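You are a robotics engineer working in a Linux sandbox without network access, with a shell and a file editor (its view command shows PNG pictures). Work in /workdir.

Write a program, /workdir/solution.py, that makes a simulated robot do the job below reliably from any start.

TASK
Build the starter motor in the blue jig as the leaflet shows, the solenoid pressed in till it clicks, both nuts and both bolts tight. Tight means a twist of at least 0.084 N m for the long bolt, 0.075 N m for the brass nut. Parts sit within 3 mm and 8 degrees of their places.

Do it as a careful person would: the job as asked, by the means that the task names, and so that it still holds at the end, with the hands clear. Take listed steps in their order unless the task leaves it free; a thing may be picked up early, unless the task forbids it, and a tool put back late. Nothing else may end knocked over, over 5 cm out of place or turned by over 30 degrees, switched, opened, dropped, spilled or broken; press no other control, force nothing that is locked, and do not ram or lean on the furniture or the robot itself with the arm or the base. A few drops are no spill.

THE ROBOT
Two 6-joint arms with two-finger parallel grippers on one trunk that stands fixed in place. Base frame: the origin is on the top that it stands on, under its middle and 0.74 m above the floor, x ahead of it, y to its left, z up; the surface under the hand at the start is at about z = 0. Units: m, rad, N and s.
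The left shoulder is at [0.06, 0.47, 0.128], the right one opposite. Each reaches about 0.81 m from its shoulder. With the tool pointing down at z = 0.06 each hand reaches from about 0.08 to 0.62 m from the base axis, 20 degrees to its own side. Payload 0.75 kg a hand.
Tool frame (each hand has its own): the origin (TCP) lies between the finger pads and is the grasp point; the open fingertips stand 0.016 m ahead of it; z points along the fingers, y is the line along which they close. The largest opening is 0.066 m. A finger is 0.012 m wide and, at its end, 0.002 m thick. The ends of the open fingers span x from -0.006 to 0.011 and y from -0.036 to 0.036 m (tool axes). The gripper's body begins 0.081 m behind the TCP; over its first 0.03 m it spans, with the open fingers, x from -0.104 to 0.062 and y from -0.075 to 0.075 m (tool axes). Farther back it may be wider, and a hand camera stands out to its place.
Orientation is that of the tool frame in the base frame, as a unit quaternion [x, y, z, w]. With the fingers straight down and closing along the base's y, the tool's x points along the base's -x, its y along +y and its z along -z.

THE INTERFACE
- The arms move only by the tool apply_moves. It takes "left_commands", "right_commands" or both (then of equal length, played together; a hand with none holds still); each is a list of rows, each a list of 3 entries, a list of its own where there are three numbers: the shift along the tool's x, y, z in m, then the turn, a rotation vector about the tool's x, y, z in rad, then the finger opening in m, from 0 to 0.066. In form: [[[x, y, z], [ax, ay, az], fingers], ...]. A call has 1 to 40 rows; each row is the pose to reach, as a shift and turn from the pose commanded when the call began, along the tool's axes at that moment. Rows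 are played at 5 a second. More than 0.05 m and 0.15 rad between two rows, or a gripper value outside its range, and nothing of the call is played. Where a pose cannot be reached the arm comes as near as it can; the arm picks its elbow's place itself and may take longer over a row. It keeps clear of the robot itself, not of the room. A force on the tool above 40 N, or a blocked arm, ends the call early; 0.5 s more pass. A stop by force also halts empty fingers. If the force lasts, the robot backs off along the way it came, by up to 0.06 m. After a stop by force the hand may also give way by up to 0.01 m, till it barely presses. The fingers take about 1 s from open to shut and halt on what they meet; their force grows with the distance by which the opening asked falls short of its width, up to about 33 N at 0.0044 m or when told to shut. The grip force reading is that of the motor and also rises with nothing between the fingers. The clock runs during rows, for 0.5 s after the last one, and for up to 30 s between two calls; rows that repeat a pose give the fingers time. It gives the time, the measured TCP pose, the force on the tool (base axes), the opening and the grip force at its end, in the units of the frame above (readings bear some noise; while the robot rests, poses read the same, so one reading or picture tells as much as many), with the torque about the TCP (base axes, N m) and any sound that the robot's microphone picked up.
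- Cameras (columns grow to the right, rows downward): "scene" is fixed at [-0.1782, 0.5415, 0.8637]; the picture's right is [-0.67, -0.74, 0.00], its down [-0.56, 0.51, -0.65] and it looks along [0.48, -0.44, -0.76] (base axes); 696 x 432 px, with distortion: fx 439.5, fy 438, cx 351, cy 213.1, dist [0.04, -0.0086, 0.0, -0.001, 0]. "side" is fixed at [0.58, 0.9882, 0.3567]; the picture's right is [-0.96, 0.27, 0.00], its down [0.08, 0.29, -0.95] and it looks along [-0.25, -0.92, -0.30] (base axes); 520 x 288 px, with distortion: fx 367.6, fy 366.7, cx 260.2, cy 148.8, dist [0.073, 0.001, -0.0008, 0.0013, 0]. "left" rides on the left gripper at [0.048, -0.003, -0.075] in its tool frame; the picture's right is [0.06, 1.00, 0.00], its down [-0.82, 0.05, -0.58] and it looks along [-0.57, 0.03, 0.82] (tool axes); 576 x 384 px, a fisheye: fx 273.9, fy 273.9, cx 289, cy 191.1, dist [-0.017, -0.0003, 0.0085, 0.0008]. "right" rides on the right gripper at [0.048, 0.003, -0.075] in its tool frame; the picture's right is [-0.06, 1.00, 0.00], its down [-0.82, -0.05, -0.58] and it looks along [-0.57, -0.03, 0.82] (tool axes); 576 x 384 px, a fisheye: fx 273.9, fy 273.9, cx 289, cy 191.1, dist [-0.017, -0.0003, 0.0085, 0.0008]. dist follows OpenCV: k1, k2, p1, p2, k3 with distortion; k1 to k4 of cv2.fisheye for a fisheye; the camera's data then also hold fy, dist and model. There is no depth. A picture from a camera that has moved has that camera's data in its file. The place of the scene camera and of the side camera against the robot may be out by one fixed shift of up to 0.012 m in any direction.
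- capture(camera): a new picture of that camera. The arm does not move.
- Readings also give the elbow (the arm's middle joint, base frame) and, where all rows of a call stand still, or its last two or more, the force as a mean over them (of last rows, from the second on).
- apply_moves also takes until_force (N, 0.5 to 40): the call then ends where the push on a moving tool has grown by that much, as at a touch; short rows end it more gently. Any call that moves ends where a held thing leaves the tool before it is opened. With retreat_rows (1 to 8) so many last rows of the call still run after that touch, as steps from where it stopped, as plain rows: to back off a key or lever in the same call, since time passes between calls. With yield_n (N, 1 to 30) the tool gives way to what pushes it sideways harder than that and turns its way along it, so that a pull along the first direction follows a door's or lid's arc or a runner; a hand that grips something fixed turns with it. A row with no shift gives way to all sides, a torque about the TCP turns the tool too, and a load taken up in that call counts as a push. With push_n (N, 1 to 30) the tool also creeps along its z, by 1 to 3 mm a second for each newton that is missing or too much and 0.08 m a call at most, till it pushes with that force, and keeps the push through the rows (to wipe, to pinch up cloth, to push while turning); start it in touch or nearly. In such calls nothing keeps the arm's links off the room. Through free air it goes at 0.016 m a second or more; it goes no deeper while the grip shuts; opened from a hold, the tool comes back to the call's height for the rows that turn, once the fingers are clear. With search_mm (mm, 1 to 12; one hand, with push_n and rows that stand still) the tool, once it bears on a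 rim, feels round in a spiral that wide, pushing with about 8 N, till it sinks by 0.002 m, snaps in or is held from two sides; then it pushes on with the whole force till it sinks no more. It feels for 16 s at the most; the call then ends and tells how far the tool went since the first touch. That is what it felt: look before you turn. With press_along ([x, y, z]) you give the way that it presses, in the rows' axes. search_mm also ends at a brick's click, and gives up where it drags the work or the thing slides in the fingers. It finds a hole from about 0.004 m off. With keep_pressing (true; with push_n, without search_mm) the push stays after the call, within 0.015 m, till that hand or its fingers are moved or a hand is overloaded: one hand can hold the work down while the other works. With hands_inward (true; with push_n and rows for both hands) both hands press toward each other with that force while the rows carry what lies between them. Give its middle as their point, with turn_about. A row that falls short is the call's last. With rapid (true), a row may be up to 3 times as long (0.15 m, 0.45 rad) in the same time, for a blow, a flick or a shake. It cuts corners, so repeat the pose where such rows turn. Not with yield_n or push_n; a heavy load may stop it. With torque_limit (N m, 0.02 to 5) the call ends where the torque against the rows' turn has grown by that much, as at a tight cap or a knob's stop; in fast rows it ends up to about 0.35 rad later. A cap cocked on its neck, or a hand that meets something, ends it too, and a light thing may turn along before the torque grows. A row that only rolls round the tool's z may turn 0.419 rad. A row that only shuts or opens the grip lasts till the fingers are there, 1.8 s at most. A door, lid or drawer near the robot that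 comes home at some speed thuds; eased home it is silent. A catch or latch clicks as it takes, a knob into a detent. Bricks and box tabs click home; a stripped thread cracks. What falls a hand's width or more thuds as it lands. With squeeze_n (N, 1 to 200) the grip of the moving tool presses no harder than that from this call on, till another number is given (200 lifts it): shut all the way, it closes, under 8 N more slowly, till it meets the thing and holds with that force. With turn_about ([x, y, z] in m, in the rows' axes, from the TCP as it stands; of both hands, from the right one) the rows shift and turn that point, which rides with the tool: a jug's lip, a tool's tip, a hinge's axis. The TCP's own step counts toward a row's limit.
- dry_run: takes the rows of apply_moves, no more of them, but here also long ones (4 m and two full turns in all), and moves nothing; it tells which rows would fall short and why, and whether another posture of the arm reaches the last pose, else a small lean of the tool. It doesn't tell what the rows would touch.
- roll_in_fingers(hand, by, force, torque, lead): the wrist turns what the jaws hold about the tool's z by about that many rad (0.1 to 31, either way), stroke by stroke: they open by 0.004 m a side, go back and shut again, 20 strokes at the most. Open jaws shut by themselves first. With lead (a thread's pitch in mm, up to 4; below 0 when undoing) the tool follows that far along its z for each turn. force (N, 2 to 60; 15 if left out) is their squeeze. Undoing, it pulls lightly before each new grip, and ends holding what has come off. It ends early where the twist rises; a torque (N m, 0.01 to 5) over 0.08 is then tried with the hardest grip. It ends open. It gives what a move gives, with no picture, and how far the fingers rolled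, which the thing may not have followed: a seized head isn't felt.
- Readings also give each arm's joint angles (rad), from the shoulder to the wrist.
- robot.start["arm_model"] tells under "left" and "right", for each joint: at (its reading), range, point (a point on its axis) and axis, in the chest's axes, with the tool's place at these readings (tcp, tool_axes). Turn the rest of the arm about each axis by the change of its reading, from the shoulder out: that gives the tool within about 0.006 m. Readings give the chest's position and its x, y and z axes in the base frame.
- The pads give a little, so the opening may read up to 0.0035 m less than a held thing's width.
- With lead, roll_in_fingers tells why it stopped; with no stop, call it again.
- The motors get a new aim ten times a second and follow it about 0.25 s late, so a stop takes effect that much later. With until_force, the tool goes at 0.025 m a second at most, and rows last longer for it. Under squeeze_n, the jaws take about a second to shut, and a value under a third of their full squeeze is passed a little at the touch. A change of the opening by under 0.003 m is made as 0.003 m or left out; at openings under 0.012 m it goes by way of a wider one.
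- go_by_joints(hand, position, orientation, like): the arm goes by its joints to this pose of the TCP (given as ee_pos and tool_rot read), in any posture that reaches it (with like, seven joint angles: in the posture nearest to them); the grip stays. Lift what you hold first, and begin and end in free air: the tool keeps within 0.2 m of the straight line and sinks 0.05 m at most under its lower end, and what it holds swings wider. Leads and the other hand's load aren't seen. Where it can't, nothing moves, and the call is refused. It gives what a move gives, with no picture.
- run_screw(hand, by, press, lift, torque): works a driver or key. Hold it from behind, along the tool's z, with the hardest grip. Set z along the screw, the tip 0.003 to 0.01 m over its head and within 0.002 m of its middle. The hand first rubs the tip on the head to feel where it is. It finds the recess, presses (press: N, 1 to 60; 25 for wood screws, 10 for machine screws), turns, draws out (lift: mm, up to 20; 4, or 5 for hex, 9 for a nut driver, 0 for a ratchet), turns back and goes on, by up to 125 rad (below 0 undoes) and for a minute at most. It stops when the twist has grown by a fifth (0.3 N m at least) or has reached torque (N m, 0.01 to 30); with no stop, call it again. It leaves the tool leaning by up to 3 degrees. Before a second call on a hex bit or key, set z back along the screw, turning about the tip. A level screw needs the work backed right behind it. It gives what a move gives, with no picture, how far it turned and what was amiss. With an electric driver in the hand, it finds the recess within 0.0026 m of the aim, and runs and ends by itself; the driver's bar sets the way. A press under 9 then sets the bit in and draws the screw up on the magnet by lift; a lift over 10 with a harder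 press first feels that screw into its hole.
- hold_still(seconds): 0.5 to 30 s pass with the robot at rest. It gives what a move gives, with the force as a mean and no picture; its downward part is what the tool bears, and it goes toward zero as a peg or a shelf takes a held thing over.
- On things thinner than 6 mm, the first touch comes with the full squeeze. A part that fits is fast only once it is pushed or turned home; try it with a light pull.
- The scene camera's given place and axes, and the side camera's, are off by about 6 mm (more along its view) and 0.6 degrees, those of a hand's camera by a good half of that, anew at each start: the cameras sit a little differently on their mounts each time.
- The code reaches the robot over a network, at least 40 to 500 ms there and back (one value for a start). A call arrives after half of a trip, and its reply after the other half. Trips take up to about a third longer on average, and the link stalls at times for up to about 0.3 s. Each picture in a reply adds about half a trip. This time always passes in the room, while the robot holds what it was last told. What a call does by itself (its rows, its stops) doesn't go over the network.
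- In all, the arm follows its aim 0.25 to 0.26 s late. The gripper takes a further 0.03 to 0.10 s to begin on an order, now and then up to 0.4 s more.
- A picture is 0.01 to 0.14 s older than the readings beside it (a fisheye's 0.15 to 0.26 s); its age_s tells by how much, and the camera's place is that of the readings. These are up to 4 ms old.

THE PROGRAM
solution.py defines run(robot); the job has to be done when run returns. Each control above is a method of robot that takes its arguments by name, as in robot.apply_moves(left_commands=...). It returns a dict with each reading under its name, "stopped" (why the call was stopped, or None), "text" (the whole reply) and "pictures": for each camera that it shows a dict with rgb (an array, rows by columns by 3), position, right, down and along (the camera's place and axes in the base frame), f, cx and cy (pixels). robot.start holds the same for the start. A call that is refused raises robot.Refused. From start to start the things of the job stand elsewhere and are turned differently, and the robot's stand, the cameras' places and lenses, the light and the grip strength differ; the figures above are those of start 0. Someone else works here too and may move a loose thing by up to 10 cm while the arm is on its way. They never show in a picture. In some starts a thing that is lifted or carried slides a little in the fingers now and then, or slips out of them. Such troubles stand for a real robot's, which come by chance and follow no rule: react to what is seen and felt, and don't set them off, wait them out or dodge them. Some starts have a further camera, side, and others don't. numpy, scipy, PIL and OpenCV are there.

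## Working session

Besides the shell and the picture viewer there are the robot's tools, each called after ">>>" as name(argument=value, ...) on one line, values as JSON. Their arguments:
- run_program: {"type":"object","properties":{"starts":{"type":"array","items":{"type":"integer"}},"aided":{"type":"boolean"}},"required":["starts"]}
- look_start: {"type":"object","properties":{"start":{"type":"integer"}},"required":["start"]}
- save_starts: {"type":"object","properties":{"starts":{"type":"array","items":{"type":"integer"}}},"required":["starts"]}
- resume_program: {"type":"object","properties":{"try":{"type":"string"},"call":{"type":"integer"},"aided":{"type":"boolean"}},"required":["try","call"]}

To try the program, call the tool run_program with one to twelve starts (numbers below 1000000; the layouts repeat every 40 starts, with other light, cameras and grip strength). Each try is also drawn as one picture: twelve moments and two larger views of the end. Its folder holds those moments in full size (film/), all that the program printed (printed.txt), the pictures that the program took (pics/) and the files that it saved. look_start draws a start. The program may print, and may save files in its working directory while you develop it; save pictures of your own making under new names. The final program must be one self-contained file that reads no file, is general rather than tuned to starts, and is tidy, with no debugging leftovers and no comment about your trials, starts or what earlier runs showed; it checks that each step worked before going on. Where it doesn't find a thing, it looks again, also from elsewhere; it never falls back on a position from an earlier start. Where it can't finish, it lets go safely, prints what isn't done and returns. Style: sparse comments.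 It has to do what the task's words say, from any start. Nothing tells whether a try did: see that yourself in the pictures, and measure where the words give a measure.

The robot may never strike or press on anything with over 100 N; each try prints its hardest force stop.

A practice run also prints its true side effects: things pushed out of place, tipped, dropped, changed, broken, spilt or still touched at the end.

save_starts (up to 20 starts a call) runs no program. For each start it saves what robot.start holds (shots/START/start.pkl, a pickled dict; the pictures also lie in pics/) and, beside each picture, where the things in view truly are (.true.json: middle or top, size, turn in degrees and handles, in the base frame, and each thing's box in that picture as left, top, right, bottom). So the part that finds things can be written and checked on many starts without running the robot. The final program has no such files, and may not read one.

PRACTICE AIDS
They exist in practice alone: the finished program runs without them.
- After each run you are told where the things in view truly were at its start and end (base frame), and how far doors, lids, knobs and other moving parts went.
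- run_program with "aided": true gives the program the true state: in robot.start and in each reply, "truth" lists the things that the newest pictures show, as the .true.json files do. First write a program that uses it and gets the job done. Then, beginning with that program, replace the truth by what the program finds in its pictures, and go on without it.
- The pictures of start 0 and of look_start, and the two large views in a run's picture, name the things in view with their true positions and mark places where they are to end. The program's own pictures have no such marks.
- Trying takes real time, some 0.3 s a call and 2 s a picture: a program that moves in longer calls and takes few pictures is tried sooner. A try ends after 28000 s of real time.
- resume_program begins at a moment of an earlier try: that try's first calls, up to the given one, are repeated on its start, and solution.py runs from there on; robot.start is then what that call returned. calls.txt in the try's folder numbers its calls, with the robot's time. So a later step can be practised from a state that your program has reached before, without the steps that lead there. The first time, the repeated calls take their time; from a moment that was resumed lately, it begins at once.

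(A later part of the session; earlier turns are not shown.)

```bash
cd /workdir; wc -l src/*; cat src/h_plan.py src/l_job.py
```

```text
   110 src/a_geom.py
   208 src/b_solid.py
   167 src/c_models.py
   254 src/d_vision.py
   273 src/e_arm.py
   251 src/f_room.py
   173 src/g_look.py
   260 src/h_plan.py
   362 src/i_skills.py
   163 src/j_screws.py
   300 src/k_find.py
   122 src/k_survey.py
   180 src/l_job.py
  2823 total


# ---------------------------------------------------------------- choosing grasps

BACK, HOVER = 0.055, 0.018
AZIMUTHS = np.arange(0, 360, 15)
TILTS = (0, 10, 20, 30, 40, 50, 60, 75, 90)
PICKING = ((0, 0.02, 0), (0, 0.012, 0.2), (0, 0.007, 0.6), (0.002, 0.012, 1.0), (0.002, 0.007, 1.4), (0.005, 0.012, 1.8))


class Pinch:
    """A band of a part (mm), from where the fingertips end, to close on along its y turned by one of these angles."""

    def __init__(self, end, back, width, at=(0, 0), angles=AZIMUTHS, tilt=90, cost=0.0):
        self.end, self.length, self.width = shift(*np.r_[at, end] * MM) @ ry(np.pi * (back < end)), abs(back - end) * MM, width * MM
        self.angles, self.tilt, self.cost, self.flips = angles, tilt, cost, (0, np.pi) if any(at) else (0,)

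    def tool(self, tilt, flip):
        along = np.clip(self.length / 2, 0.003, 0.008)
        height = along * np.cos(tilt) + PAD_HALF * abs(np.sin(tilt))
        return self.end @ shift(z=height) @ rz(flip) @ ry(tilt) @ DOWN @ shift(-PAD, 0, along - TIP)


class Part:
    def __init__(self, weight, pinches, keyed=False, stands=True):
        self.weight, self.keyed, self.stands = weight, keyed, stands
        kinds = [(pinch, tilt, flip) for pinch in pinches for flip in pinch.flips
                 for tilt in sorted({*TILTS, *np.negative(TILTS)}) if abs(tilt) <= pinch.tilt]
        self.pinches = [kind[0] for kind in kinds]
        self.picking = [way for way in PICKING if way[0] < pinches[0].length - 0.0035]
        self.tools = spin(2, AZIMUTHS * DEG)[:, None] @ [pinch.tool(tilt * DEG, flip) for pinch, tilt, flip in kinds]
        self.widths = np.tile([pinch.width for pinch in self.pinches], (len(AZIMUTHS), 1))
        self.merit = np.array([np.where(np.isin(AZIMUTHS, pinch.angles), -pinch.cost - abs(tilt) / 50, -np.inf)
                               for pinch, tilt, _ in kinds]).T


SIXTHS, ASKEW = range(0, 360, 60), range(15, 360, 30)
PARTS = {
    'nose': Part(3, [Pinch(55, 66.6, 18.3, (0, 39.6), [270], 50), Pinch(55, 66.6, 6.1, (0, 33.5), range(45, 136, 15), 50, 0.3),
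                     Pinch(11, 0, 49.4, tilt=50)], keyed=True),
    'pinion': Part(2, [Pinch(63, 76, 25.8), Pinch(42, 56, 39.2, cost=0.5), Pinch(50, 36, 39.2, tilt=60)]),
    'ring': Part(0.5, [Pinch(14, 25, 60, tilt=60), Pinch(11, 0, 60, tilt=60)]),
    'carrier': Part(1, [Pinch(67.7, 76, 32.1, (-7.6, 0), [90, 210, 330], 50), Pinch(56, 65, 43.8, cost=0.5), Pinch(42, 26, 11, tilt=60)],
                    stands=False),
    'planet': Part(0.2, [Pinch(6, 12, 18, tilt=60)]),
    'bearing': Part(0.3, [Pinch(3, 10.5, 21, tilt=40)]),
    'armature': Part(4, [Pinch(91, 107, 27.8), Pinch(52, 70, 44.4, cost=0.5)], stands=False),
    'barrel': Part(5.7, [Pinch(73, 90, 2.5, (0, 31.3), tilt=50)]),
    'plunger': Part(1.3, [Pinch(29, 44, 21.8)]),
    'solenoid': Part(6, [Pinch(47, 63, 53), Pinch(38, 54, 53, cost=0.1)], keyed=True),
    'brushes': Part(0.5, [Pinch(3, 11.6, 55.6, angles=[45, 135, 225, 315], tilt=50)], keyed=True),
    'cover': Part(0.7, [Pinch(27, 37.5, 20.2, tilt=50)], keyed=True),
    'nut': Part(0.1, [Pinch(3, 9, 12.8, angles=SIXTHS, tilt=50), Pinch(3, 9, 12.8, angles=ASKEW, tilt=50, cost=0.5),
                      Pinch(5, -1, 16.6, tilt=50)]),
    'bolt': Part(0.2, [Pinch(127.5, 134, 10.4, angles=SIXTHS, tilt=50), Pinch(127.5, 134, 10.4, angles=ASKEW, tilt=50, cost=0.5)],
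                 stands=False),
}


LIFT = 0.03
REGRASP = 1.5
ANCHORS = [(0.19, 0), *[(x, side * y) for x, y in ((0.2, 0.16), (0.36, 0.2), (0.32, 0.34), (0.46, 0.1), (0.48, 0.33))
                        for side in (1, -1)]]


class Seat:
    """Where a part goes, in mm on another one: the heights at which to line it up, and how far it may slide home alone."""

    def __init__(self, name, on, place, gates, drop=0, slop=2.5, through=None, hides=()):
        self.name, self.place, self.gates = name, np.array(place) * MM, np.array(gates) * MM
        self.slop, self.hides, self.names = slop * MM, hides, (on, through or on)
        self.ways = [(height * MM, 0.006, height / 12) for height in np.linspace(0, drop, drop // 3 + 1)]
        self.on = self.socket = self.thing = self.screwing = None
        self.yaw, self.catches = 0.0, 0

    def find_in(self, room):
        self.on, self.socket = (room.named(name)[0] for name in self.names)

    def at(self, height):
        """The part's pose at this height over the seat, in line with the ear that it has to pass through."""
        T = upright(self.on.T) @ pose(self.place)
        if self.socket is not self.on:
            T = T @ between(EZ, unit(apply(inv(T) @ self.socket.T, (*self.place[:2], 0.015))))
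        return T @ shift(z=height) @ rz(self.yaw)


def reachable(arm, tools, rise):
    """How easily the arm reaches these tool poses and those behind and above them: 0 at best, -inf if not at all."""
    q = arm.solve(np.array([tools, tools @ shift(z=-BACK), shift(z=rise) @ tools]))
    reach = slack(q).min(0)
    return np.where((reach > 0.03) & (np.abs(q - q[0]).max((0, -1)) < 0.9), np.minimum(reach / 0.25 - 1, 0), -np.inf)


def rate(room, arm, tools, widths, rise, ways, skip=(), wanted=True, least=0.0003):
    """Rates tool poses, each with the best of the (height, spare opening, cost) ways that leave the hand room."""
    score = np.where(wanted, reachable(arm, tools, rise), -np.inf)
    roomy, chosen = np.full(score.shape, -np.inf), np.zeros((*score.shape, 2))
    for height, spare, cost in ways:
        for width in np.unique(widths):
            k = np.isfinite(score) & (widths == width) & (roomy < -cost)
            if k.any():
                free = np.full(k.sum(), 0.004)
                for back in (0, 0.015, 0.035, BACK):
                    live = free > least
                    if live.any():
                        q = arm.solve(shift(z=height) @ tools[k][live] @ shift(z=-back))
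                        free[live] = np.minimum(free[live], room.clearance(
                            arm, q, min(width + spare, OPEN), 0.004, skip, np.zeros((0, 4)), load=False))
                merit = np.where(free > least, free / 0.004 - 1 - cost, -np.inf)
                chosen[k] = np.where((merit > roomy[k])[:, None], (height, spare), chosen[k])
                roomy[k] = np.maximum(roomy[k], merit)
    return score + roomy, chosen


def has_room(room, arm, tool, width, ways):
    return np.isfinite(rate(room, arm, tool[None], np.array([width]), 0.01, ways, least=-0.001)[0][0])


def swing(thing, T, tools):
    """The cost of the part's weight turning it about the fingers' closing line."""
    lever = apply(T, thing.shape.centre) - (tools @ (PAD, 0, 0.01, 1))[..., :3]
    return (PARTS[thing.name].weight * (np.cross(lever, EZ) * tools[..., :3, 1]).sum(-1) / 0.06) ** 2


def roll_of(q):
    return q[..., 5] - q[..., 0]


def free_spots(room, thing, radius):
    """Places on the bench with room for the part, from one side to the other."""
    grid = np.stack(np.meshgrid(np.arange(0.14, 0.6, 0.01), np.arange(-0.45, 0.46, 0.01)), -1).reshape(-1, 2)
    taken = np.concatenate([apply(t.T, t.shape.skin[:400])[:, :2] for t in room.things if t is not thing])
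    free = np.minimum(cKDTree(taken).query(grid)[0],
                      (np.linalg.norm(grid[:, None] - room.posts[:, :2], axis=-1) - room.posts[:, 3]).min(1)) - radius
    merit = np.where(free > 0.015, np.minimum(free, 0.07), -1) - 0.35 * np.linalg.norm(grid - np.array(ANCHORS)[:, None], axis=-1)
    return thinned(grid[merit.argmax(1)], 0.05)


class Plan:
    """The ways to bring a part to its seat: at once, or by setting it down to take it anew."""

    def __init__(self, room, thing, seat):
        self.room, self.thing, self.seat, self.part = room, thing, seat, PARTS[thing.name]
        for arm in room.arms:
            arm.forget()
        seat.yaw, self.lift = 0.0, room.lift(thing)
        self.seats = np.array([rate(room, arm, seat.at(0) @ self.part.tools, self.part.widths, seat.gates[0] + HOVER, seat.ways,
                                    [thing], np.isfinite(self.part.merit) | (not self.part.keyed))[0] for arm in room.arms])
        self.seat_rolls = np.array([roll_of(arm.solve(seat.at(0) @ self.part.tools)) for arm in room.arms])
        self.rests, self.up = None, next((-arm.grip[2, :3] for arm in room.arms if arm.held is thing), thing.T[2, :3])

    def grasps(self, T, lift=LIFT, wanted=True, least=0.0003):
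        """Rates every grasp of both arms for the part at this pose."""
        part, was = self.part, self.thing.T
        self.thing.T, held = T, [arm.held for arm in self.room.arms]
        for arm in self.room.arms:
            arm.held = None
        scores, ways = zip(*(rate(self.room, arm, T @ part.tools, part.widths, lift, part.picking,
                                  wanted=np.isfinite(part.merit) & wanted, least=least) for arm in self.room.arms))
        for arm, thing in zip(self.room.arms, held):
            arm.held = thing
        self.thing.T = was
        return np.array(scores) - swing(self.thing, T, T @ part.tools), np.array(ways)

    def straight_in(self, T):
        """Rates every grasp for the way from this pose to the seat."""
        rolls = np.array([roll_of(arm.solve(T @ self.part.tools)) for arm in self.room.arms])
        if self.part.keyed:
            return self.part.merit + self.seats - 0.04 * (rolls - self.seat_rolls) ** 2
        return self.part.merit + (self.seats[:, None] - 0.04 * (rolls[:, :, None] - self.seat_rolls[:, None]) ** 2).max(2)

    def lay_out(self):
        """Lists poses in which to set the part down, and rates grasps there by reach alone."""
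        thing, part, shape = self.thing, self.part, self.thing.shape
        attitudes = [shape.resting(EZ)] * part.stands
        for up in (self.up, unit(self.up * [1, 1, 0] + 1e-3 * EX)):
            rest = shape.resting(up)
            if 1 < lean_of(rest) < 2.4 and len(attitudes) == part.stands:
                attitudes.append(rest)
        self.rests, tables = [], []
        for rest in attitudes:
            tools = rest @ part.tools
            lowest = np.array([[(hand_points(width + 0.012)[0] @ T[2, :3]).min() + T[2, 3] for T, width in zip(*row)]
                               for row in zip(tools, part.widths)])
            k = np.isfinite(part.merit) & (lowest > -0.003) & (tools[..., 2, 3] - HAND * tools[..., 2, 2] > LINK_RADIUS)
            radius = np.linalg.norm(apply(rest, shape.skin)[:, :2], axis=1).max()
            for spot in free_spots(self.room, thing, radius):
                for yaw in np.arange(12) * np.pi / 6:
                    T, table = shift(*spot) @ rz(yaw), np.full((2, *k.shape), -np.inf, 'f4')
                    table[:, k] = [reachable(arm, T @ tools[k], LIFT) - swing(thing, rest, tools[k]) for arm in self.room.arms]
                    self.rests.append(T @ rest)
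                    tables.append(table)
        self.rests, self.tables = np.array(self.rests), np.array(tables)
        self.checked = np.zeros(len(tables), bool)
        self.last_leg = np.array([(table + self.straight_in(T)).max() for T, table in zip(self.rests, tables)])

    def best_rest(self, arrival):
        """The best pose to set the part down in, given the rating of the way to each; with its rating."""
        if self.rests is None:
            self.lay_out()
        for _ in range(40):
            onward = (self.tables + self.last_leg[:, None, None, None]).max(0) + self.part.merit - REGRASP
            score = arrival() + np.maximum(self.last_leg, (self.tables + onward).max((1, 2, 3))) - REGRASP
            n = score.argmax()
            if self.checked[n] or not np.isfinite(score[n]):
                return n, score[n]
            self.tables[n], self.checked[n] = self.grasps(self.rests[n], LIFT, np.isfinite(self.tables[n]).any(0))[0], True
            self.last_leg[n] = (self.tables[n] + self.straight_in(self.rests[n])).max()
        score = np.where(self.checked, score, -np.inf)
        return score.argmax(), score.max()

    def pick(self, failed):
        """The arm, the grasp, its (height, spare opening), and whether it leads straight to the seat."""
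        picks, ways = self.grasps(self.thing.T, self.lift)
        if not np.isfinite(picks).any():
            picks, ways = self.grasps(self.thing.T, self.lift, least=-0.002)
        turns = self.part.tools[..., :3, :3]
        for arm, k in failed:
            picks[self.room.arms.index(arm)] -= 0.1 + 0.7 * np.exp(4 * ((turns * turns[k]).sum((-1, -2)) - 3))
        if self.up[2] < -0.7:
            slanted = picks.max(0) - 9 * (turns[..., 2, 2] > 0.8)
            self.up = unit(turns[np.unravel_index(slanted.argmax(), slanted.shape)][:, 2] * [-1, -1, 0] + 1e-3 * EX)
        score, direct = picks + self.straight_in(self.thing.T), True
        if score.max() < -REGRASP - 1 and np.isfinite(picks).any():
            n, worth = self.best_rest(lambda: (self.tables + picks + self.part.merit).max((1, 2, 3)))
            if worth > score.max():
                score, direct = picks + self.part.merit + self.tables[n], False
        if not np.isfinite(score.max()):
            self.thing.lost = True
            raise Trouble(f'no grasp was found for the {self.thing.name}')
        side, *k = np.unravel_index(score.argmax(), score.shape)
        log('plan', self.room.arms[side].name, k, direct, score.max(), self.part.merit[tuple(k)], ways[side][tuple(k)] / MM)
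        return self.room.arms[side], tuple(k), ways[side][tuple(k)], direct

    def reach_with(self, arm, goals, rise, ways):
        """Rates these poses of the held part for the grip that the arm has on it."""
        tools = goals @ inv(arm.grip)
        score, chosen = rate(self.room, arm, tools, np.full(len(goals), arm.width), rise, ways)
        return score - 0.04 * (roll_of(arm.solve(tools)) - roll_of(arm.q)) ** 2, chosen

    def way_in(self, arm):
        """Turns the seat to suit the present grip; gives the (height, spare opening) to let go at, if it can be reached."""
        seat = self.seat
        seat.yaw = 0.0
        yaws = np.zeros(1) if self.part.keyed else np.arange(48) * np.pi / 24
        score, ways = self.reach_with(arm, seat.at(0) @ spin(2, yaws), seat.gates[0] + HOVER, seat.ways)
        log('insert', score.max(), ways[score.argmax()] / MM)
        seat.yaw = yaws[score.argmax()]
        return tuple(ways[score.argmax()]) if np.isfinite(score.max()) else None

    def goal_on_bench(self, arm):
        if self.rests is None:
            self.lay_out()
        arrival, ways = self.reach_with(arm, self.rests, LIFT, [(0, 0.012, 0), (0, 0.006, 0.3), (0.004, 0.006, 1.5)])
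        n, worth = self.best_rest(lambda: arrival)
        n = n if np.isfinite(worth) else arrival.argmax()
        log('rest', worth, tw(self.rests[n]), self.last_leg[n], self.checked.sum())
        if not np.isfinite(arrival[n]):
            raise Trouble(f'no place was found to set the {self.thing.name} down')
        return self.rests[n], ways[n]


# ---------------------------------------------------------------- the job

def seats():
    """The leaflet's steps."""
    return [
        Seat('nose', 'jig', (0, 0, 42.9), [19]),
        Seat('pinion', 'nose', (0, 0, -22.8), [97], drop=24),
        Seat('ring', 'nose', (0, 0, 55.6), [17], hides=['pinion']),
        Seat('carrier', 'nose', (0, 0, -1.1), [88, 66], drop=24),
        *[Seat('planet', 'carrier', (*pin, 64.7), [21], drop=7) for pin in PLANET_PINS],
        Seat('bearing', 'nose', (0, 0, 77.6), [9], slop=1.5, hides=['carrier', 'planet']),
        Seat('armature', 'nose', (0, 0, 63.6), [31]),
        Seat('barrel', 'nose', (0, 0, 67.6), [122, 26], hides=['ring', 'bearing']),
        Seat('plunger', 'nose', (*SIDE_BORE, 41.2), [31], drop=12),
        Seat('solenoid', 'nose', (*SIDE_BORE, 62), [31, 11], hides=['plunger']),
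        Seat('brushes', 'nose', (0, 0, 157.6), [36, 20]),
        Seat('nut', 'solenoid', (*STUDS[0], 89.8), [14], drop=9),
        Seat('nut', 'solenoid', (*STUDS[1], 87), [16.8], drop=9),
        Seat('cover', 'nose', (0, 0, 157.4), [33, 15], hides=['armature']),
        *[Seat('bolt', 'nose', (*ear, 63.9), [123, 45, 7], slop=2.2, through='cover') for ear in EARS]]


class Job:
    def __init__(self, robot):
        self.room, self.todo = Room(robot), []
        self.fitter = Fitter(self.room)
        *parts, one, other = seats()
        self.catch = next(seat for seat in parts if seat.name == 'solenoid')
        for seat in parts:
            after = {'solenoid': ['click'], 'nut': ['tighten']}.get(seat.name, [])
            self.todo += [(action, seat) for action in ['place', *after]]
        self.todo += [('place', one), ('place', other), ('snug', other), ('tighten', one), ('tighten', other)]

    def work(self):
        if not self.room.things:
            survey(self.room, ['rack', 'pad', 'stand', *(seat.name for seat in seats())])
        while self.todo:
            action, seat = self.todo[0]
            checkpoint(self, action + ' ' + seat.name)
            getattr(self, action)(seat)
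            self.todo.pop(0)
            self.mend()

    def mend(self):
        """Presses the solenoid in again if it was heard to pop out."""
        if not self.room.latched and ('click', self.catch) not in self.todo:
            self.click(self.catch)

    def loose(self, seat):
        """The part to take next; it is looked for if it has got lost, and elsewhere if it can't be taken where it seems to be."""
        things = [t for t in self.room.named(seat.name) if not t.seated]
        thing = min(things, key=lambda t: (not t.lost, norm(t.middle - seat.on.middle)))
        thing.tries += 1
        shunned = [thing.middle] * (thing.tries == 5)
        thing.lost |= bool(shunned)
        if thing.lost and norm((thing.middle - seat.at(0)[:3, 3])[:2]) < 0.04:
            self.fitter.look_into(thing, seat)
        for way, spots in zip(WAYS_OF_LOOKING, (shunned, [])):
            if thing.lost:
                search(self.room, thing, way, spots)
        return thing

    def carry(self, thing, seat, failed):
        """Takes a part to its seat or, where it has to be taken anew for that, to a free spot on the bench."""
        fitter = self.fitter
        examine(self.room, thing)
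        plan = Plan(self.room, thing, seat)
        arm, k, way, direct = plan.pick(failed)
        failed.append((arm, k))
        fitter.take(arm, thing, plan.part.tools[k], plan.part.widths[k], *way)
        for _ in range(2 * direct):
            arm.forget()
            if way := plan.way_in(arm):
                try:
                    fitter.insert(arm, seat, *way)
                    fitter.inspect(thing, seat)
                    return
                except Trouble as trouble:
                    log('TROUBLE in insert', trouble)
                    if not arm.held:
                        raise
                    fitter.withdraw(arm)
        fitter.set_down(arm, Plan(self.room, thing, seat) if direct else plan)
        failed.clear()

    def empty_hands(self, seat):
        for arm in self.room.arms:
            if arm.held:
                self.fitter.withdraw(arm)
                self.fitter.set_down(arm, Plan(self.room, arm.held, seat))

    def place(self, seat):
        seat.find_in(self.room)
        if seat is self.catch:
            self.room.sounds.clear()
        failed, reason = [], "it didn't stay there"
        for _ in range(12):
            try:
                self.empty_hands(seat)
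                if seat.catches > 45:
                    break
                thing = self.loose(seat)
                if thing.lost:
                    reason = "it wasn't found"
                    break
                if not thing.seated:
                    self.carry(thing, seat, failed)
                if thing.seated:
                    seat.thing, seat.screwing = thing, None
                    for other in self.room.things:
                        other.covered |= other.name in seat.hides
                    return
            except Trouble as trouble:
                reason = trouble
                log('TROUBLE', trouble)
                dev_trouble(self)
        raise Trouble(f"the {seat.name} couldn't be put in its place: {reason}")

    def click(self, seat):
        for attempt in range(5):
            if self.room.latched:
                seat.thing.T = shift(z=seat.at(-0.0012)[2, 3] - seat.thing.T[2, 3]) @ seat.thing.T
                return
            if attempt and not self.fitter.look_into(seat.thing, seat):
                self.place(seat)
            with contextlib.suppress(Trouble):
                self.fitter.click_in(seat.thing, seat.on)
        if not self.room.latched:
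            raise Trouble("the solenoid didn't click")

    def snug(self, seat):
        """Leaves a bolt just short of home, so that the cover stays level while the other one is tightened."""
        self.tighten(seat, 0.0018)

    def tighten(self, seat, short=0.0):
        """Runs a screw home; one that is gone, or whose thread hasn't caught, is put on anew."""
        reason = "it didn't come tight"
        for _ in range(16):
            screwing = seat.screwing = seat.screwing or Screwing(self.fitter, seat)
            try:
                if screwing.run(short):
                    return
            except Trouble as trouble:
                reason = trouble
                log('TROUBLE', trouble)
                dev_trouble(self)
            if screwing.misses > 4 or screwing.left <= -ENGAGED:
                if screwing.misses <= 4 and screwing.higher < 0.003:
                    break
                seat.thing.seated, seat.thing.lost, seat.thing.T = False, True, seat.at(0)
                self.place(seat)
        raise Trouble(f"a {seat.name} didn't run home: {reason}")

    def clear_away(self):
        """Sets down what is still held and takes both hands away."""
        for _ in range(2):
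            with contextlib.suppress(Trouble):
                if self.todo:
                    self.empty_hands(self.todo[0][1])
        for arm in self.room.arms:
            with contextlib.suppress(Trouble):
                if arm.held:
                    self.fitter.lower(arm, lambda z, T=arm.part: shift(z=z - T[2, 3]) @ T, 0)
                    self.fitter.let_go(arm, 0.01)
                self.room.rise(arm)
            with contextlib.suppress(Trouble):
                self.room.park(arm)


def run(robot):
    job = Job(robot)
    try:
        job.work()
        print('The starter motor is built.')
    except Trouble as trouble:
        print(f'Stopped: {trouble}. Not done:', ', '.join(f'{action} {seat.name}' for action, seat in job.todo))
    finally:
        job.clear_away()
```

```bash
cd /workdir; cat src/i_skills.py
```

```text
# ---------------------------------------------------------------- handling parts

class Fitter:
    def __init__(self, room):
        self.room = room

    def study(self, views, subjects=None, socket=None):
        """Fits the hands, the motor's play on the jig, the subjects' guesses and the part that is to be entered."""
        room, subjects, jig = self.room, subjects or {}, self.room.named('jig')[0]
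        built = [t for t in room.things if t.seated and t not in subjects]
        motor = Guess(np.eye(4), (0.0005, 0.0005, 0.0001), (0.001, 0.001, 0.005), jig.middle)
        own = {t: Guess(t.T, (0.0004, 0.0004, 0.0002), (0.004, 0.004, 0.05)) for t in built if t is socket and t.name != 'nose'}
        chains = {t: [motor, own.get(t, t.T)] for t in built if not t.covered} | subjects
        sights = sights_of(room, views, [jig, *chains], chains)
        for view in views:
            hunt([s for s in sights if s.view is view and s.thing not in subjects], view.tool)
        guesses = [*own.values(), *(chain[-1] for chain in subjects.values())]
        for guess in [*own.values(), *(link for chain in subjects.values() for link in chain * len(chain))]:
            hunt(sights, guess)
        fit(sights, [motor, *guesses, *(view.tool for view in views)], (2.5, 2, 1.5, 1, 0.7))
        for t in built:
            t.T = motor.T @ (own[t].T if t in own else t.T)
        log('  study', *[f'{v.arm.name[0]}{tw(v.tool.prior @ inv(v.tool.prior) @ twist(v.tool.moved()))[:3]} {agreement([s for s in sights if s.thing not in subjects], None, v):.2f}' for v in views], 'motor', (apply(motor.T, jig.middle) - jig.middle)[:2] / MM, *[tw(twist(g.moved()))[[0, 1, 5]] for g in own.values()])
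        for view in views:
            if view.q is view.arm.q:
                view.arm.correct(view.tool.T)
        return sights

    def watch(self, arm, target, postures, way, anew=False):
        """Brings the other hand's camera to where it sees the target, looking along this way or against it."""
        room, watcher = self.room, self.room.other(arm)
        q, frames = viewpoints(watcher, target, [0.15, 0.18, 0.21, 0.26], [15, 30, 45, 60], 0.15)
        balls = np.concatenate([room.balls(arm, posture) for posture in postures])
        score = (3 if anew else 1.5) * np.abs(frames[:, :3, 2] @ unit(way * [1, 1, 0])) - np.abs(frames[:, 2, 2] + 0.5)
        score += np.minimum(slack(q) / 0.2, 1) - 8 * np.linalg.norm(frames[:, :3, 3] - target, axis=1)
        score += 0.4 * (not anew) * (np.abs(q - watcher.q).max(1) < 0.25) - 0.1 * np.abs(q - watcher.q).max(1)
        for aside in (-0.004, 0, 0.004):
            eyes, hidden = frames[:, :3, 3], np.zeros(len(q), bool)
            spots = target + aside * unit(np.cross(frames[:, :3, 2], EZ)) + 0.008 * unit(eyes - target)
            for thing in room.things:
                if thing.seated and not thing.covered:
                    hidden |= thing.shape.hides(apply(inv(thing.T), spots), apply(inv(thing.T), eyes))
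            score -= (1 if aside else 3) * hidden
        if watcher.opening < OPEN:
            watcher.set_fingers(OPEN)
        if not room.visit(watcher, q[np.argsort(-score)], balls):
            room.make_way(arm, postures)

    def locate(self, arm, thing, doubt):
        """Fits a loose thing in the hand's camera; tells how far it is from where it was thought to be."""
        view, twirl = View(arm), 0.3 if thing.name in THREADS else 0.04 + 15 * doubt
        guess = Guess(thing.T, (doubt, doubt, 0.001), (0.02, 0.02, twirl), thing.shape.middle)
        sights = sights_of(self.room, [view], [thing], {thing: [guess]})
        hunt(sights, guess)
        fit(sights, [guess, view.tool], (3, 2, 1.5, 1, 0.7))
        log('locate', thing.name, (apply(guess.T, thing.shape.middle) - thing.middle) / MM, tw(guess.T @ inv(thing.T))[3:], 'tool', tw(inv(arm.tool) @ view.tool.T), agreement(sights))
        if agreement(sights) < 0.33:
            thing.lost = True
            raise Trouble(f"the {thing.name} isn't where it was")
        thing.T = guess.T
        arm.correct(view.tool.T)
        return guess.moved()

    def take(self, arm, thing, grasp, width, height, spare):
        room, grasp = self.room, inv(thing.T) @ shift(z=height) @ thing.T @ grasp
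        arm.forget()
        before = arm.solve(thing.T @ grasp @ shift(z=-BACK))
        room.make_way(arm, [before, arm.solve(thing.T @ grasp)])
        arm.set_fingers(width + spare)
        room.travel(arm, before)
        turned = norm(self.locate(arm, thing, 0.005)[3:]) > 0.2
        if turned and not has_room(room, arm, thing.T @ grasp, width, [(0, spare, 0)]):
            raise Trouble(f'the {thing.name} is turned otherwise than it seemed')
        arm.go(thing.T @ grasp @ shift(z=-0.028), 0.08, 0.0015)
        self.locate(arm, thing, 0.0015)
        for height in (0, 0.0015, 0.003):
            arm.go(shift(z=height) @ thing.T @ grasp, 0.04, 0.001)
            log('at grasp', tw(inv(thing.T @ grasp) @ arm.tool), arm.force)
            if norm((arm.tool - thing.T @ grasp)[:3, 3]) > 0.004 + height:
                break
            for opening in (width + 0.003, width - 0.001):
                if 0.012 < opening < arm.opening - 0.003:
                    arm.set_fingers(opening)
            arm.set_fingers(0)
            log('gap', arm.gap / MM, width / MM, arm.squeeze, tw(inv(thing.T @ grasp) @ arm.tool))
            if arm.gap < width + 0.004:
                break
            arm.set_fingers(width + spare)
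        if arm.opening or abs(arm.gap - width) > 0.004 or arm.gap < 0.0008:
            arm.set_fingers(width + spare)
            arm.go(arm.tool @ shift(z=-BACK), 0.08)
            raise Trouble(f'the fingers missed the {thing.name}')
        if thing.name in THREADS and arm.gap < THREADS[thing.name].flats + 0.0006:
            grasp = rz(-wrap(heading(grasp[:3, 1]) - np.pi / 2, np.pi / 3)) @ grasp
        above = shift(z=room.lift(thing)) @ arm.tool
        arm.hold(thing, inv(grasp), width, PARTS[thing.name].weight)
        arm.go(above, 0.06)
        self.look_held(arm)

    def fit_grip(self, arm, view, grip, place, angle):
        """Fits the held part in one view, within these spreads; gives its agreement there and the grip."""
        guess = Guess(grip, place, angle, apply(inv(grip), (PAD, 0, 0.01)))
        sights = sights_of(self.room, [view], [arm.held], {arm.held: [view.tool if view.arm is arm else arm.tool, guess]})
        for _ in range(1 + (np.max(place) > 0.003)):
            hunt(sights, guess)
        fit(sights, [guess], (2.5, 2, 1.5, 1, 0.7))
        return agreement(sights), guess.T

    def follow_slide(self, own, *others):
        """Takes up a new grip where the views plainly show that the part has slid; gives the best fit near the grip."""
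        arm, swing = own.arm, 0.015 + 0.012 * own.arm.load
        near, grip = self.fit_grip(arm, own, arm.grip, (0.0015, 0.0006, 0.0015), (0.01, swing, 0.03))
        far, slid = self.fit_grip(arm, own, arm.grip, (0.006, 0.0006, 0.006), (0.01, min(4 * swing, 0.25), 0.12))
        gain = far - near
        for view in others * (gain > 0.06):
            gain += self.fit_grip(arm, view, slid, 0.002, 0.015)[0] - self.fit_grip(arm, view, grip, 0.002, 0.015)[0]
        log('held', arm.held.name, tw(inv(arm.grip) @ grip), near, far, gain, tw(inv(arm.grip) @ slid) if far > near + 0.03 else '')
        if gain > (0.2 if arm.held.shape.rough else 0.12):
            arm.grip = grip = slid
        return grip

    def look_held(self, arm):
        arm.grip = self.follow_slide(View(arm))

    def look_across(self, arm):
        """A view of the held part's foot from the other hand, at right angles to its last one."""
        watcher = self.room.other(arm)
        self.watch(arm, arm.foot, [arm.q], np.cross((watcher.tool @ watcher.mount)[:3, 2], EZ), True)
        return View(watcher)

    def look_over(self, arm, seat, around=False):
        """Fits the held part against the work, from two sides or, if asked or if those don't do, from three."""
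        views, thing = [View(arm), View(self.room.other(arm))], arm.held
        self.follow_slide(*views)
        while True:
            if around:
                views.append(self.look_across(arm))
            grip = Guess(arm.grip, 0.001, 0.03, apply(inv(arm.grip), (PAD, 0, 0.01)))
            sights = self.study(views, {thing: [views[0].tool, grip]}, seat.socket)
            log('over', thing.name, tw(inv(arm.grip) @ grip.T), *[agreement(sights, thing, v) for v in views], dev_true(self.room, thing, arm.tool @ grip.T))
            arm.grip = grip.T
            if around or np.linalg.eigvalsh(views[0].tool.spread[:3, :3])[-1] < 0.0015 ** 2:
                return
            around = True

    def look_through(self, arm, seat, around):
        """Fits a bolt that hangs through the cover: the head by its edges, the foot by the thread's shine."""
        views, bolt, middle = [View(arm), View(self.room.other(arm))], arm.held, shape_of('head').middle
        if around:
            views.append(self.look_across(arm))
        grip = Guess(shift(y=-apply(arm.grip, middle)[1]) @ arm.grip, (0.001, 0.0003, 0.001), 0.008, middle)
        bolt.shape = shape_of('head')
        sights = self.study(views, {bolt: [views[0].tool, grip]}, seat.socket)
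        slid = Guess(grip.T, (0.004, 0.0003, 0.004), 0.003, middle)
        afresh = sights_of(self.room, views, [bolt], {bolt: [views[0].tool, slid]})
        hunt(afresh, slid)
        fit(afresh, [slid], (2, 1.5, 1, 0.7))
        log('  head', agreement(sights, bolt), agreement(afresh), tw(inv(grip.T) @ slid.T)[:3])
        bolt.shape, arm.grip = shape_of('bolt'), slid.T if agreement(afresh) > agreement(sights, bolt) + 0.08 else grip.T
        for _ in range(2):
            rows = np.array([thread_offset(view, arm.part, seat.on.T[:3, 3]) for view in views[1:]])
            x, y = np.linalg.solve(rows[:, :2].T @ rows[:, :2] + 0.03 * np.eye(2), rows[:, 2] @ rows[:, :2])
            arm.grip = arm.grip @ pose(middle) @ turn(np.array([y, -x, 0]) / 0.12) @ pose(-middle)
        log('over', bolt.name, tw(inv(grip.prior) @ arm.grip), *[agreement(sights, bolt, v) for v in views], dev_true(self.room, bolt, arm.part), 'head', apply(arm.grip, middle) / MM)

    def lower(self, arm, path, height):
        """Lowers the held part along a path in light steps, pressing at its end; tells how far above the height it stays."""
        floor, stride = path(height)[2, 3], 0.009
        while True:
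            left = arm.foot[2] - floor
            goal = max(0, left - left / np.ceil(max(left, 0.001) / stride))
            arm.go(path(height + goal) @ inv(arm.grip), 0.04, free=False)
            log('  lower', goal / MM, (arm.part - path(height + goal))[:3, 3] / MM, arm.force, arm.gap / MM)
            caught, stride = arm.foot[2] - floor > goal + 0.0035, 0.012
            if caught or goal < 1e-4:
                break
        if height == 0 and goal < 1e-4:
            arm.go(path(-0.005) @ inv(arm.grip), 0.04, free=False)
            log('  pressed', (arm.part - path(0))[:3, 3] / MM, arm.force, arm.gap / MM)
        return arm.foot[2] - floor

    def line_up(self, arm, seat, height, around=False):
        through = seat.name == 'bolt' and height < 0.08
        for _ in range(3):
            (self.look_through if through else self.look_over)(arm, seat, around or seat.name == 'bolt')
            miss, around = untwist(inv(seat.at(height)) @ arm.part), False
            log('  gate', miss[:3] / MM, miss[3:] / DEG)
            arm.hover(seat.at(height))
            if max(norm(miss[:2]) / 0.0025, norm(miss[3:5]) / 0.03) < (0.6 if through and height < 0.02 else 1):
                break

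    def feed(self, arm, seat, height, slop):
        """Lowers the part to this height; where it catches, lifts it a little and tries the likeliest other spot."""
        def path(z):
            return pose(aside[:3]) @ seat.at(z) @ turn(aside[3:])

        rng, aside, probing = self.room.rng, np.zeros(6), seat.name == 'bolt' and not height
        spots = rng.normal(0, 0.0008, (300, 2))
        near = np.exp(-np.linalg.norm(spots[:, None] - spots, axis=-1) ** 2 / 0.0006 ** 2)
        chance, caught = np.ones(len(spots)), np.inf
        for attempt in range(12):
            above = self.lower(arm, path, height - 0.0007 * probing)
            if probing:
                self.look_through(arm, seat, False)
                above = arm.foot[2] - seat.at(0)[2, 3]
                log('  gauge', above / MM)
            if above < slop:
                return
            seat.catches += 1
            if probing and attempt == 5:
                return
            if above < caught - 0.003:
                chance[:], caught = 1, above
            log('  caught', above / MM, aside[:2] / MM)
            chance *= 1 - 0.7 * np.exp(-np.linalg.norm(spots - aside[:2], axis=1) ** 2 / 0.0007 ** 2)
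            clear = height + above + 0.004
            arm.go(path(clear + 0.001) @ inv(arm.grip), 0.03, free=False)
            if attempt % 3 == 0 or seat.name == 'bolt':
                self.line_up(arm, seat, clear, around=attempt > 0)
            if attempt:
                aside = np.r_[spots[(near @ chance).argmax()], 0, rng.normal(0, 0.005, 3) * (not probing)]
                arm.hover(path(clear))
        raise Trouble(f"the {arm.held.name} doesn't go in")

    def insert(self, arm, seat, height, spare):
        postures = [arm.solve(seat.at(z) @ inv(arm.grip)) for z in (height, seat.gates[0])]
        across, watched, planned = arm.frames(postures[0])[-1][:3, 1], seat.gates[0], arm.grip
        watcher, spot = self.room.other(arm), seat.at(watched - 0.004)[:3, 3]
        self.watch(arm, spot, [arm.q, *postures], across)
        post = watcher.q
        self.room.travel(arm, arm.solve(seat.at(watched + HOVER) @ inv(arm.grip)))
        if np.abs(watcher.q - post).max() > 0.1:
            self.watch(arm, spot, [arm.q, *postures], across)
        self.line_up(arm, seat, watched + HOVER / 2)
        for gate, below in zip(seat.gates, [*seat.gates[1:], height]):
            arm.hover(seat.at(gate), 0.002)
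            if gate < watched - 0.05:
                self.watch(arm, seat.at(gate - 0.004)[:3, 3], postures, across)
            self.line_up(arm, seat, gate)
            slid = norm(untwist(arm.grip @ inv(planned)) * [1, 1, 1, 0.04, 0.04, 0.04]) > 0.005
            if slid and not has_room(self.room, arm, seat.at(0) @ inv(arm.grip), arm.width, [(height, spare, 0)]):
                raise Trouble(f'the {seat.name} has slid too far in the fingers')
            self.feed(arm, seat, below, 0.0035 if below > height else seat.slop)
        log('down', tw(inv(seat.at(0)) @ arm.part))
        self.let_go(arm, spare)

    def withdraw(self, arm):
        """Lifts the held part out of whatever it is in."""
        arm.held.T = arm.part
        if (rise := self.room.lift(arm.held)) > LIFT or arm.foot[2] < 0.3:
            with contextlib.suppress(Trouble):
                arm.go(shift(z=rise) @ arm.tool, 0.05)

    def set_down(self, arm, plan):
        room, thing = self.room, arm.held
        for _ in range(3):
            goal, (height, spare) = plan.goal_on_bench(arm)
            above = arm.solve(shift(z=LIFT) @ goal @ inv(arm.grip))
            room.make_way(arm, [above, arm.solve(goal @ inv(arm.grip))])
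            room.travel(arm, above)
            self.look_held(arm)
            if np.isfinite(reachable(arm, goal @ inv(arm.grip), 0.01)):
                break
        arm.go(shift(z=0.012) @ goal @ inv(arm.grip), 0.05, 0.002)
        self.lower(arm, lambda z: shift(z=z) @ goal, height)
        self.let_go(arm, spare)
        thing.T = shift(*(thing.T - goal)[:2, 3]) @ goal
        self.locate(arm, thing, 0.003)
        thing.examined = True

    def let_go(self, arm, spare):
        arm.load = 0.0
        arm.go(arm.tool, 0.03, free=False)
        arm.release()
        arm.set_fingers(arm.width + spare)
        arm.go(arm.tool @ shift(z=-BACK), 0.08)

    def inspect(self, thing, seat):
        """Tells whether a part sits in its seat; where it seems not to, both cameras look again from elsewhere."""
        return self.judge(thing, seat) or self.look_into(thing, seat)

    def judge(self, thing, seat):
        """Fits the part in its seat, and proud of it or askew; tells whether it sits in its seat."""
        views, fits = [View(arm) for arm in self.room.arms], []
        guess = Guess(seat.at(0), (0.001, 0.001, 0.0012), (0.015, 0.015, 0.04), thing.shape.middle)
        sights = self.study(views, {thing: [guess]})
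        seen, thing.T = agreement(sights, thing), guess.T
        for height, lean in [(0.003, 0.05)] + [(0.006, 0.15), (0.015, 0.15), (0.03, 0.15)] * (seen < 0.45):
            higher = Thing(thing.name, seat.at(height))
            thing.lost, sights = True, settle(self.room, views, higher, 0.003, 0.2, lean)
            fits.append((credit(sights), higher.T))
        better, T = max(fits, key=lambda entry: entry[0])
        if better > max(seen + 0.12, 0.4):
            seen, thing.T = better, T
        miss = untwist(inv(seat.at(0)) @ thing.T)
        log('inspect', thing.name, tw(twist(miss)), seen, better)
        askew = norm(miss[3:5]) > 0.09 or PARTS[thing.name].keyed and abs(miss[5]) > 0.1
        aside = min(norm(apply(twist(miss), z * EZ)[:2]) for z in (0, thing.shape.high[2]))
        thing.lost, thing.examined = seen < 0.27, True
        level = -0.004 < miss[2] < (0.002 if thing.name == 'bolt' else 0.003)
        thing.seated = level and aside < 0.003 - min(miss[2], 0) and not askew and not thing.lost
        if thing.seated:
            thing.T = seat.at(0) @ twist(np.r_[np.clip(miss[:3] / 2, -0.001, 0.001), 0, 0, miss[5]])
        return thing.seated

    def look_into(self, thing, seat):
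        """Looks from two sides whether a part is in its seat."""
        target = seat.at(0.01)[:3, 3] + thing.shape.middle[2] * EZ
        for arm in self.room.arms:
            view_of(self.room, arm, target, (0.2, 0.25), (45, 60), unit((0, -arm.side, -1.2)))
        last = thing.T
        if not self.judge(thing, seat) and thing.lost:
            thing.T = last
        return thing.seated

    @contextlib.contextmanager
    def touching(self, arm, spot, turns, costs):
        """Rests the shut fingertips on the spot, in the best of these orientations, and takes them away afterwards."""
        ends = apply(turns, [(PAD - PAD_HALF, 0, TIP), (PAD + PAD_HALF, 0, TIP)])
        share = 0.5 + 0.5 * np.tanh((ends[:, 0, 2:] - ends[:, 1, 2:]) / 0.001)
        tools = turns.copy()
        tools[:, :3, 3] = spot - ends[:, 0] - share * (ends[:, 1] - ends[:, 0])
        arm.forget()
        score = rate(self.room, arm, tools, np.zeros(len(tools)), 0.02, [(0.004, 0, 0)])[0] - costs
        if not np.isfinite(score.max()):
            raise Trouble(f"the {arm.name} hand can't get to where it has to press")
        tool = tools[score.argmax()]
        self.room.make_way(arm, arm.solve(np.array([tool, tool @ shift(z=-BACK)])))
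        arm.set_fingers(0.03)
        self.room.travel(arm, arm.solve(tool @ shift(z=-BACK)))
        self.study([View(arm)])
        arm.go(tool @ shift(z=-0.04), 0.06, 0.0015)
        self.study([View(arm)])
        arm.set_fingers(0)
        try:
            arm.go(shift(z=0.003) @ tool, 0.04, 0.0012)
            log('poise', score.max(), tw(inv(tool) @ arm.tool))
            if norm((arm.tool - tool)[:2, 3]) > 0.003:
                raise Trouble(f'the {arm.name} fingers met something on their way')
            arm.go(shift(z=-0.003) @ tool, 0.03, free=False)
            yield arm.q
        finally:
            arm.press(arm.q, 0)
            arm.go(shift(z=0.015) @ tool @ shift(z=-0.04), 0.06, 0.006)

    def click_in(self, solenoid, nose):
        """One hand holds the nose down by its flange, so that it can't tip while the other presses."""
        (left, right), level = self.room.arms, pose(axes=nose.T[:3, :3])
        slants = [(a, t, r) for a in range(-30, 31, 15) for t in (35, 45, 55) for r in (90, 270)]
        turns = np.array([level @ rz(a * DEG) @ ry(-t * DEG) @ rz(r * DEG) @ DOWN for a, t, r in slants])
        with self.touching(left, apply(nose.T, (-0.0425, 0, 0.0192)), turns, 0) as holding:
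            left.press(holding, 12)
            log('  hold', left.force, tw(inv(left.frames(holding)[-1]) @ left.tool))
            slants = [(a, t, r) for t in (0, 10, 20, 30) for a in range(0, 360 if t else 1, 30) for r in range(0, 360, 90)]
            turns = np.array([level @ turn(t * DEG * np.r_[polar(1, a), 0]) @ rz(r * DEG) @ DOWN for a, t, r in slants])
            with self.touching(right, apply(solenoid.T, (-0.003, 0, 0.0758)), turns, np.array(slants)[:, 1] / 50) as pushing:
                for force in (14, 20, 24, 28, 32, 36):
                    if not self.room.latched:
                        right.press(pushing, force)
                        log('  push', force, right.force, (right.tool - right.frames(pushing)[-1]) @ (0, 0, TIP, 1) / MM)
```

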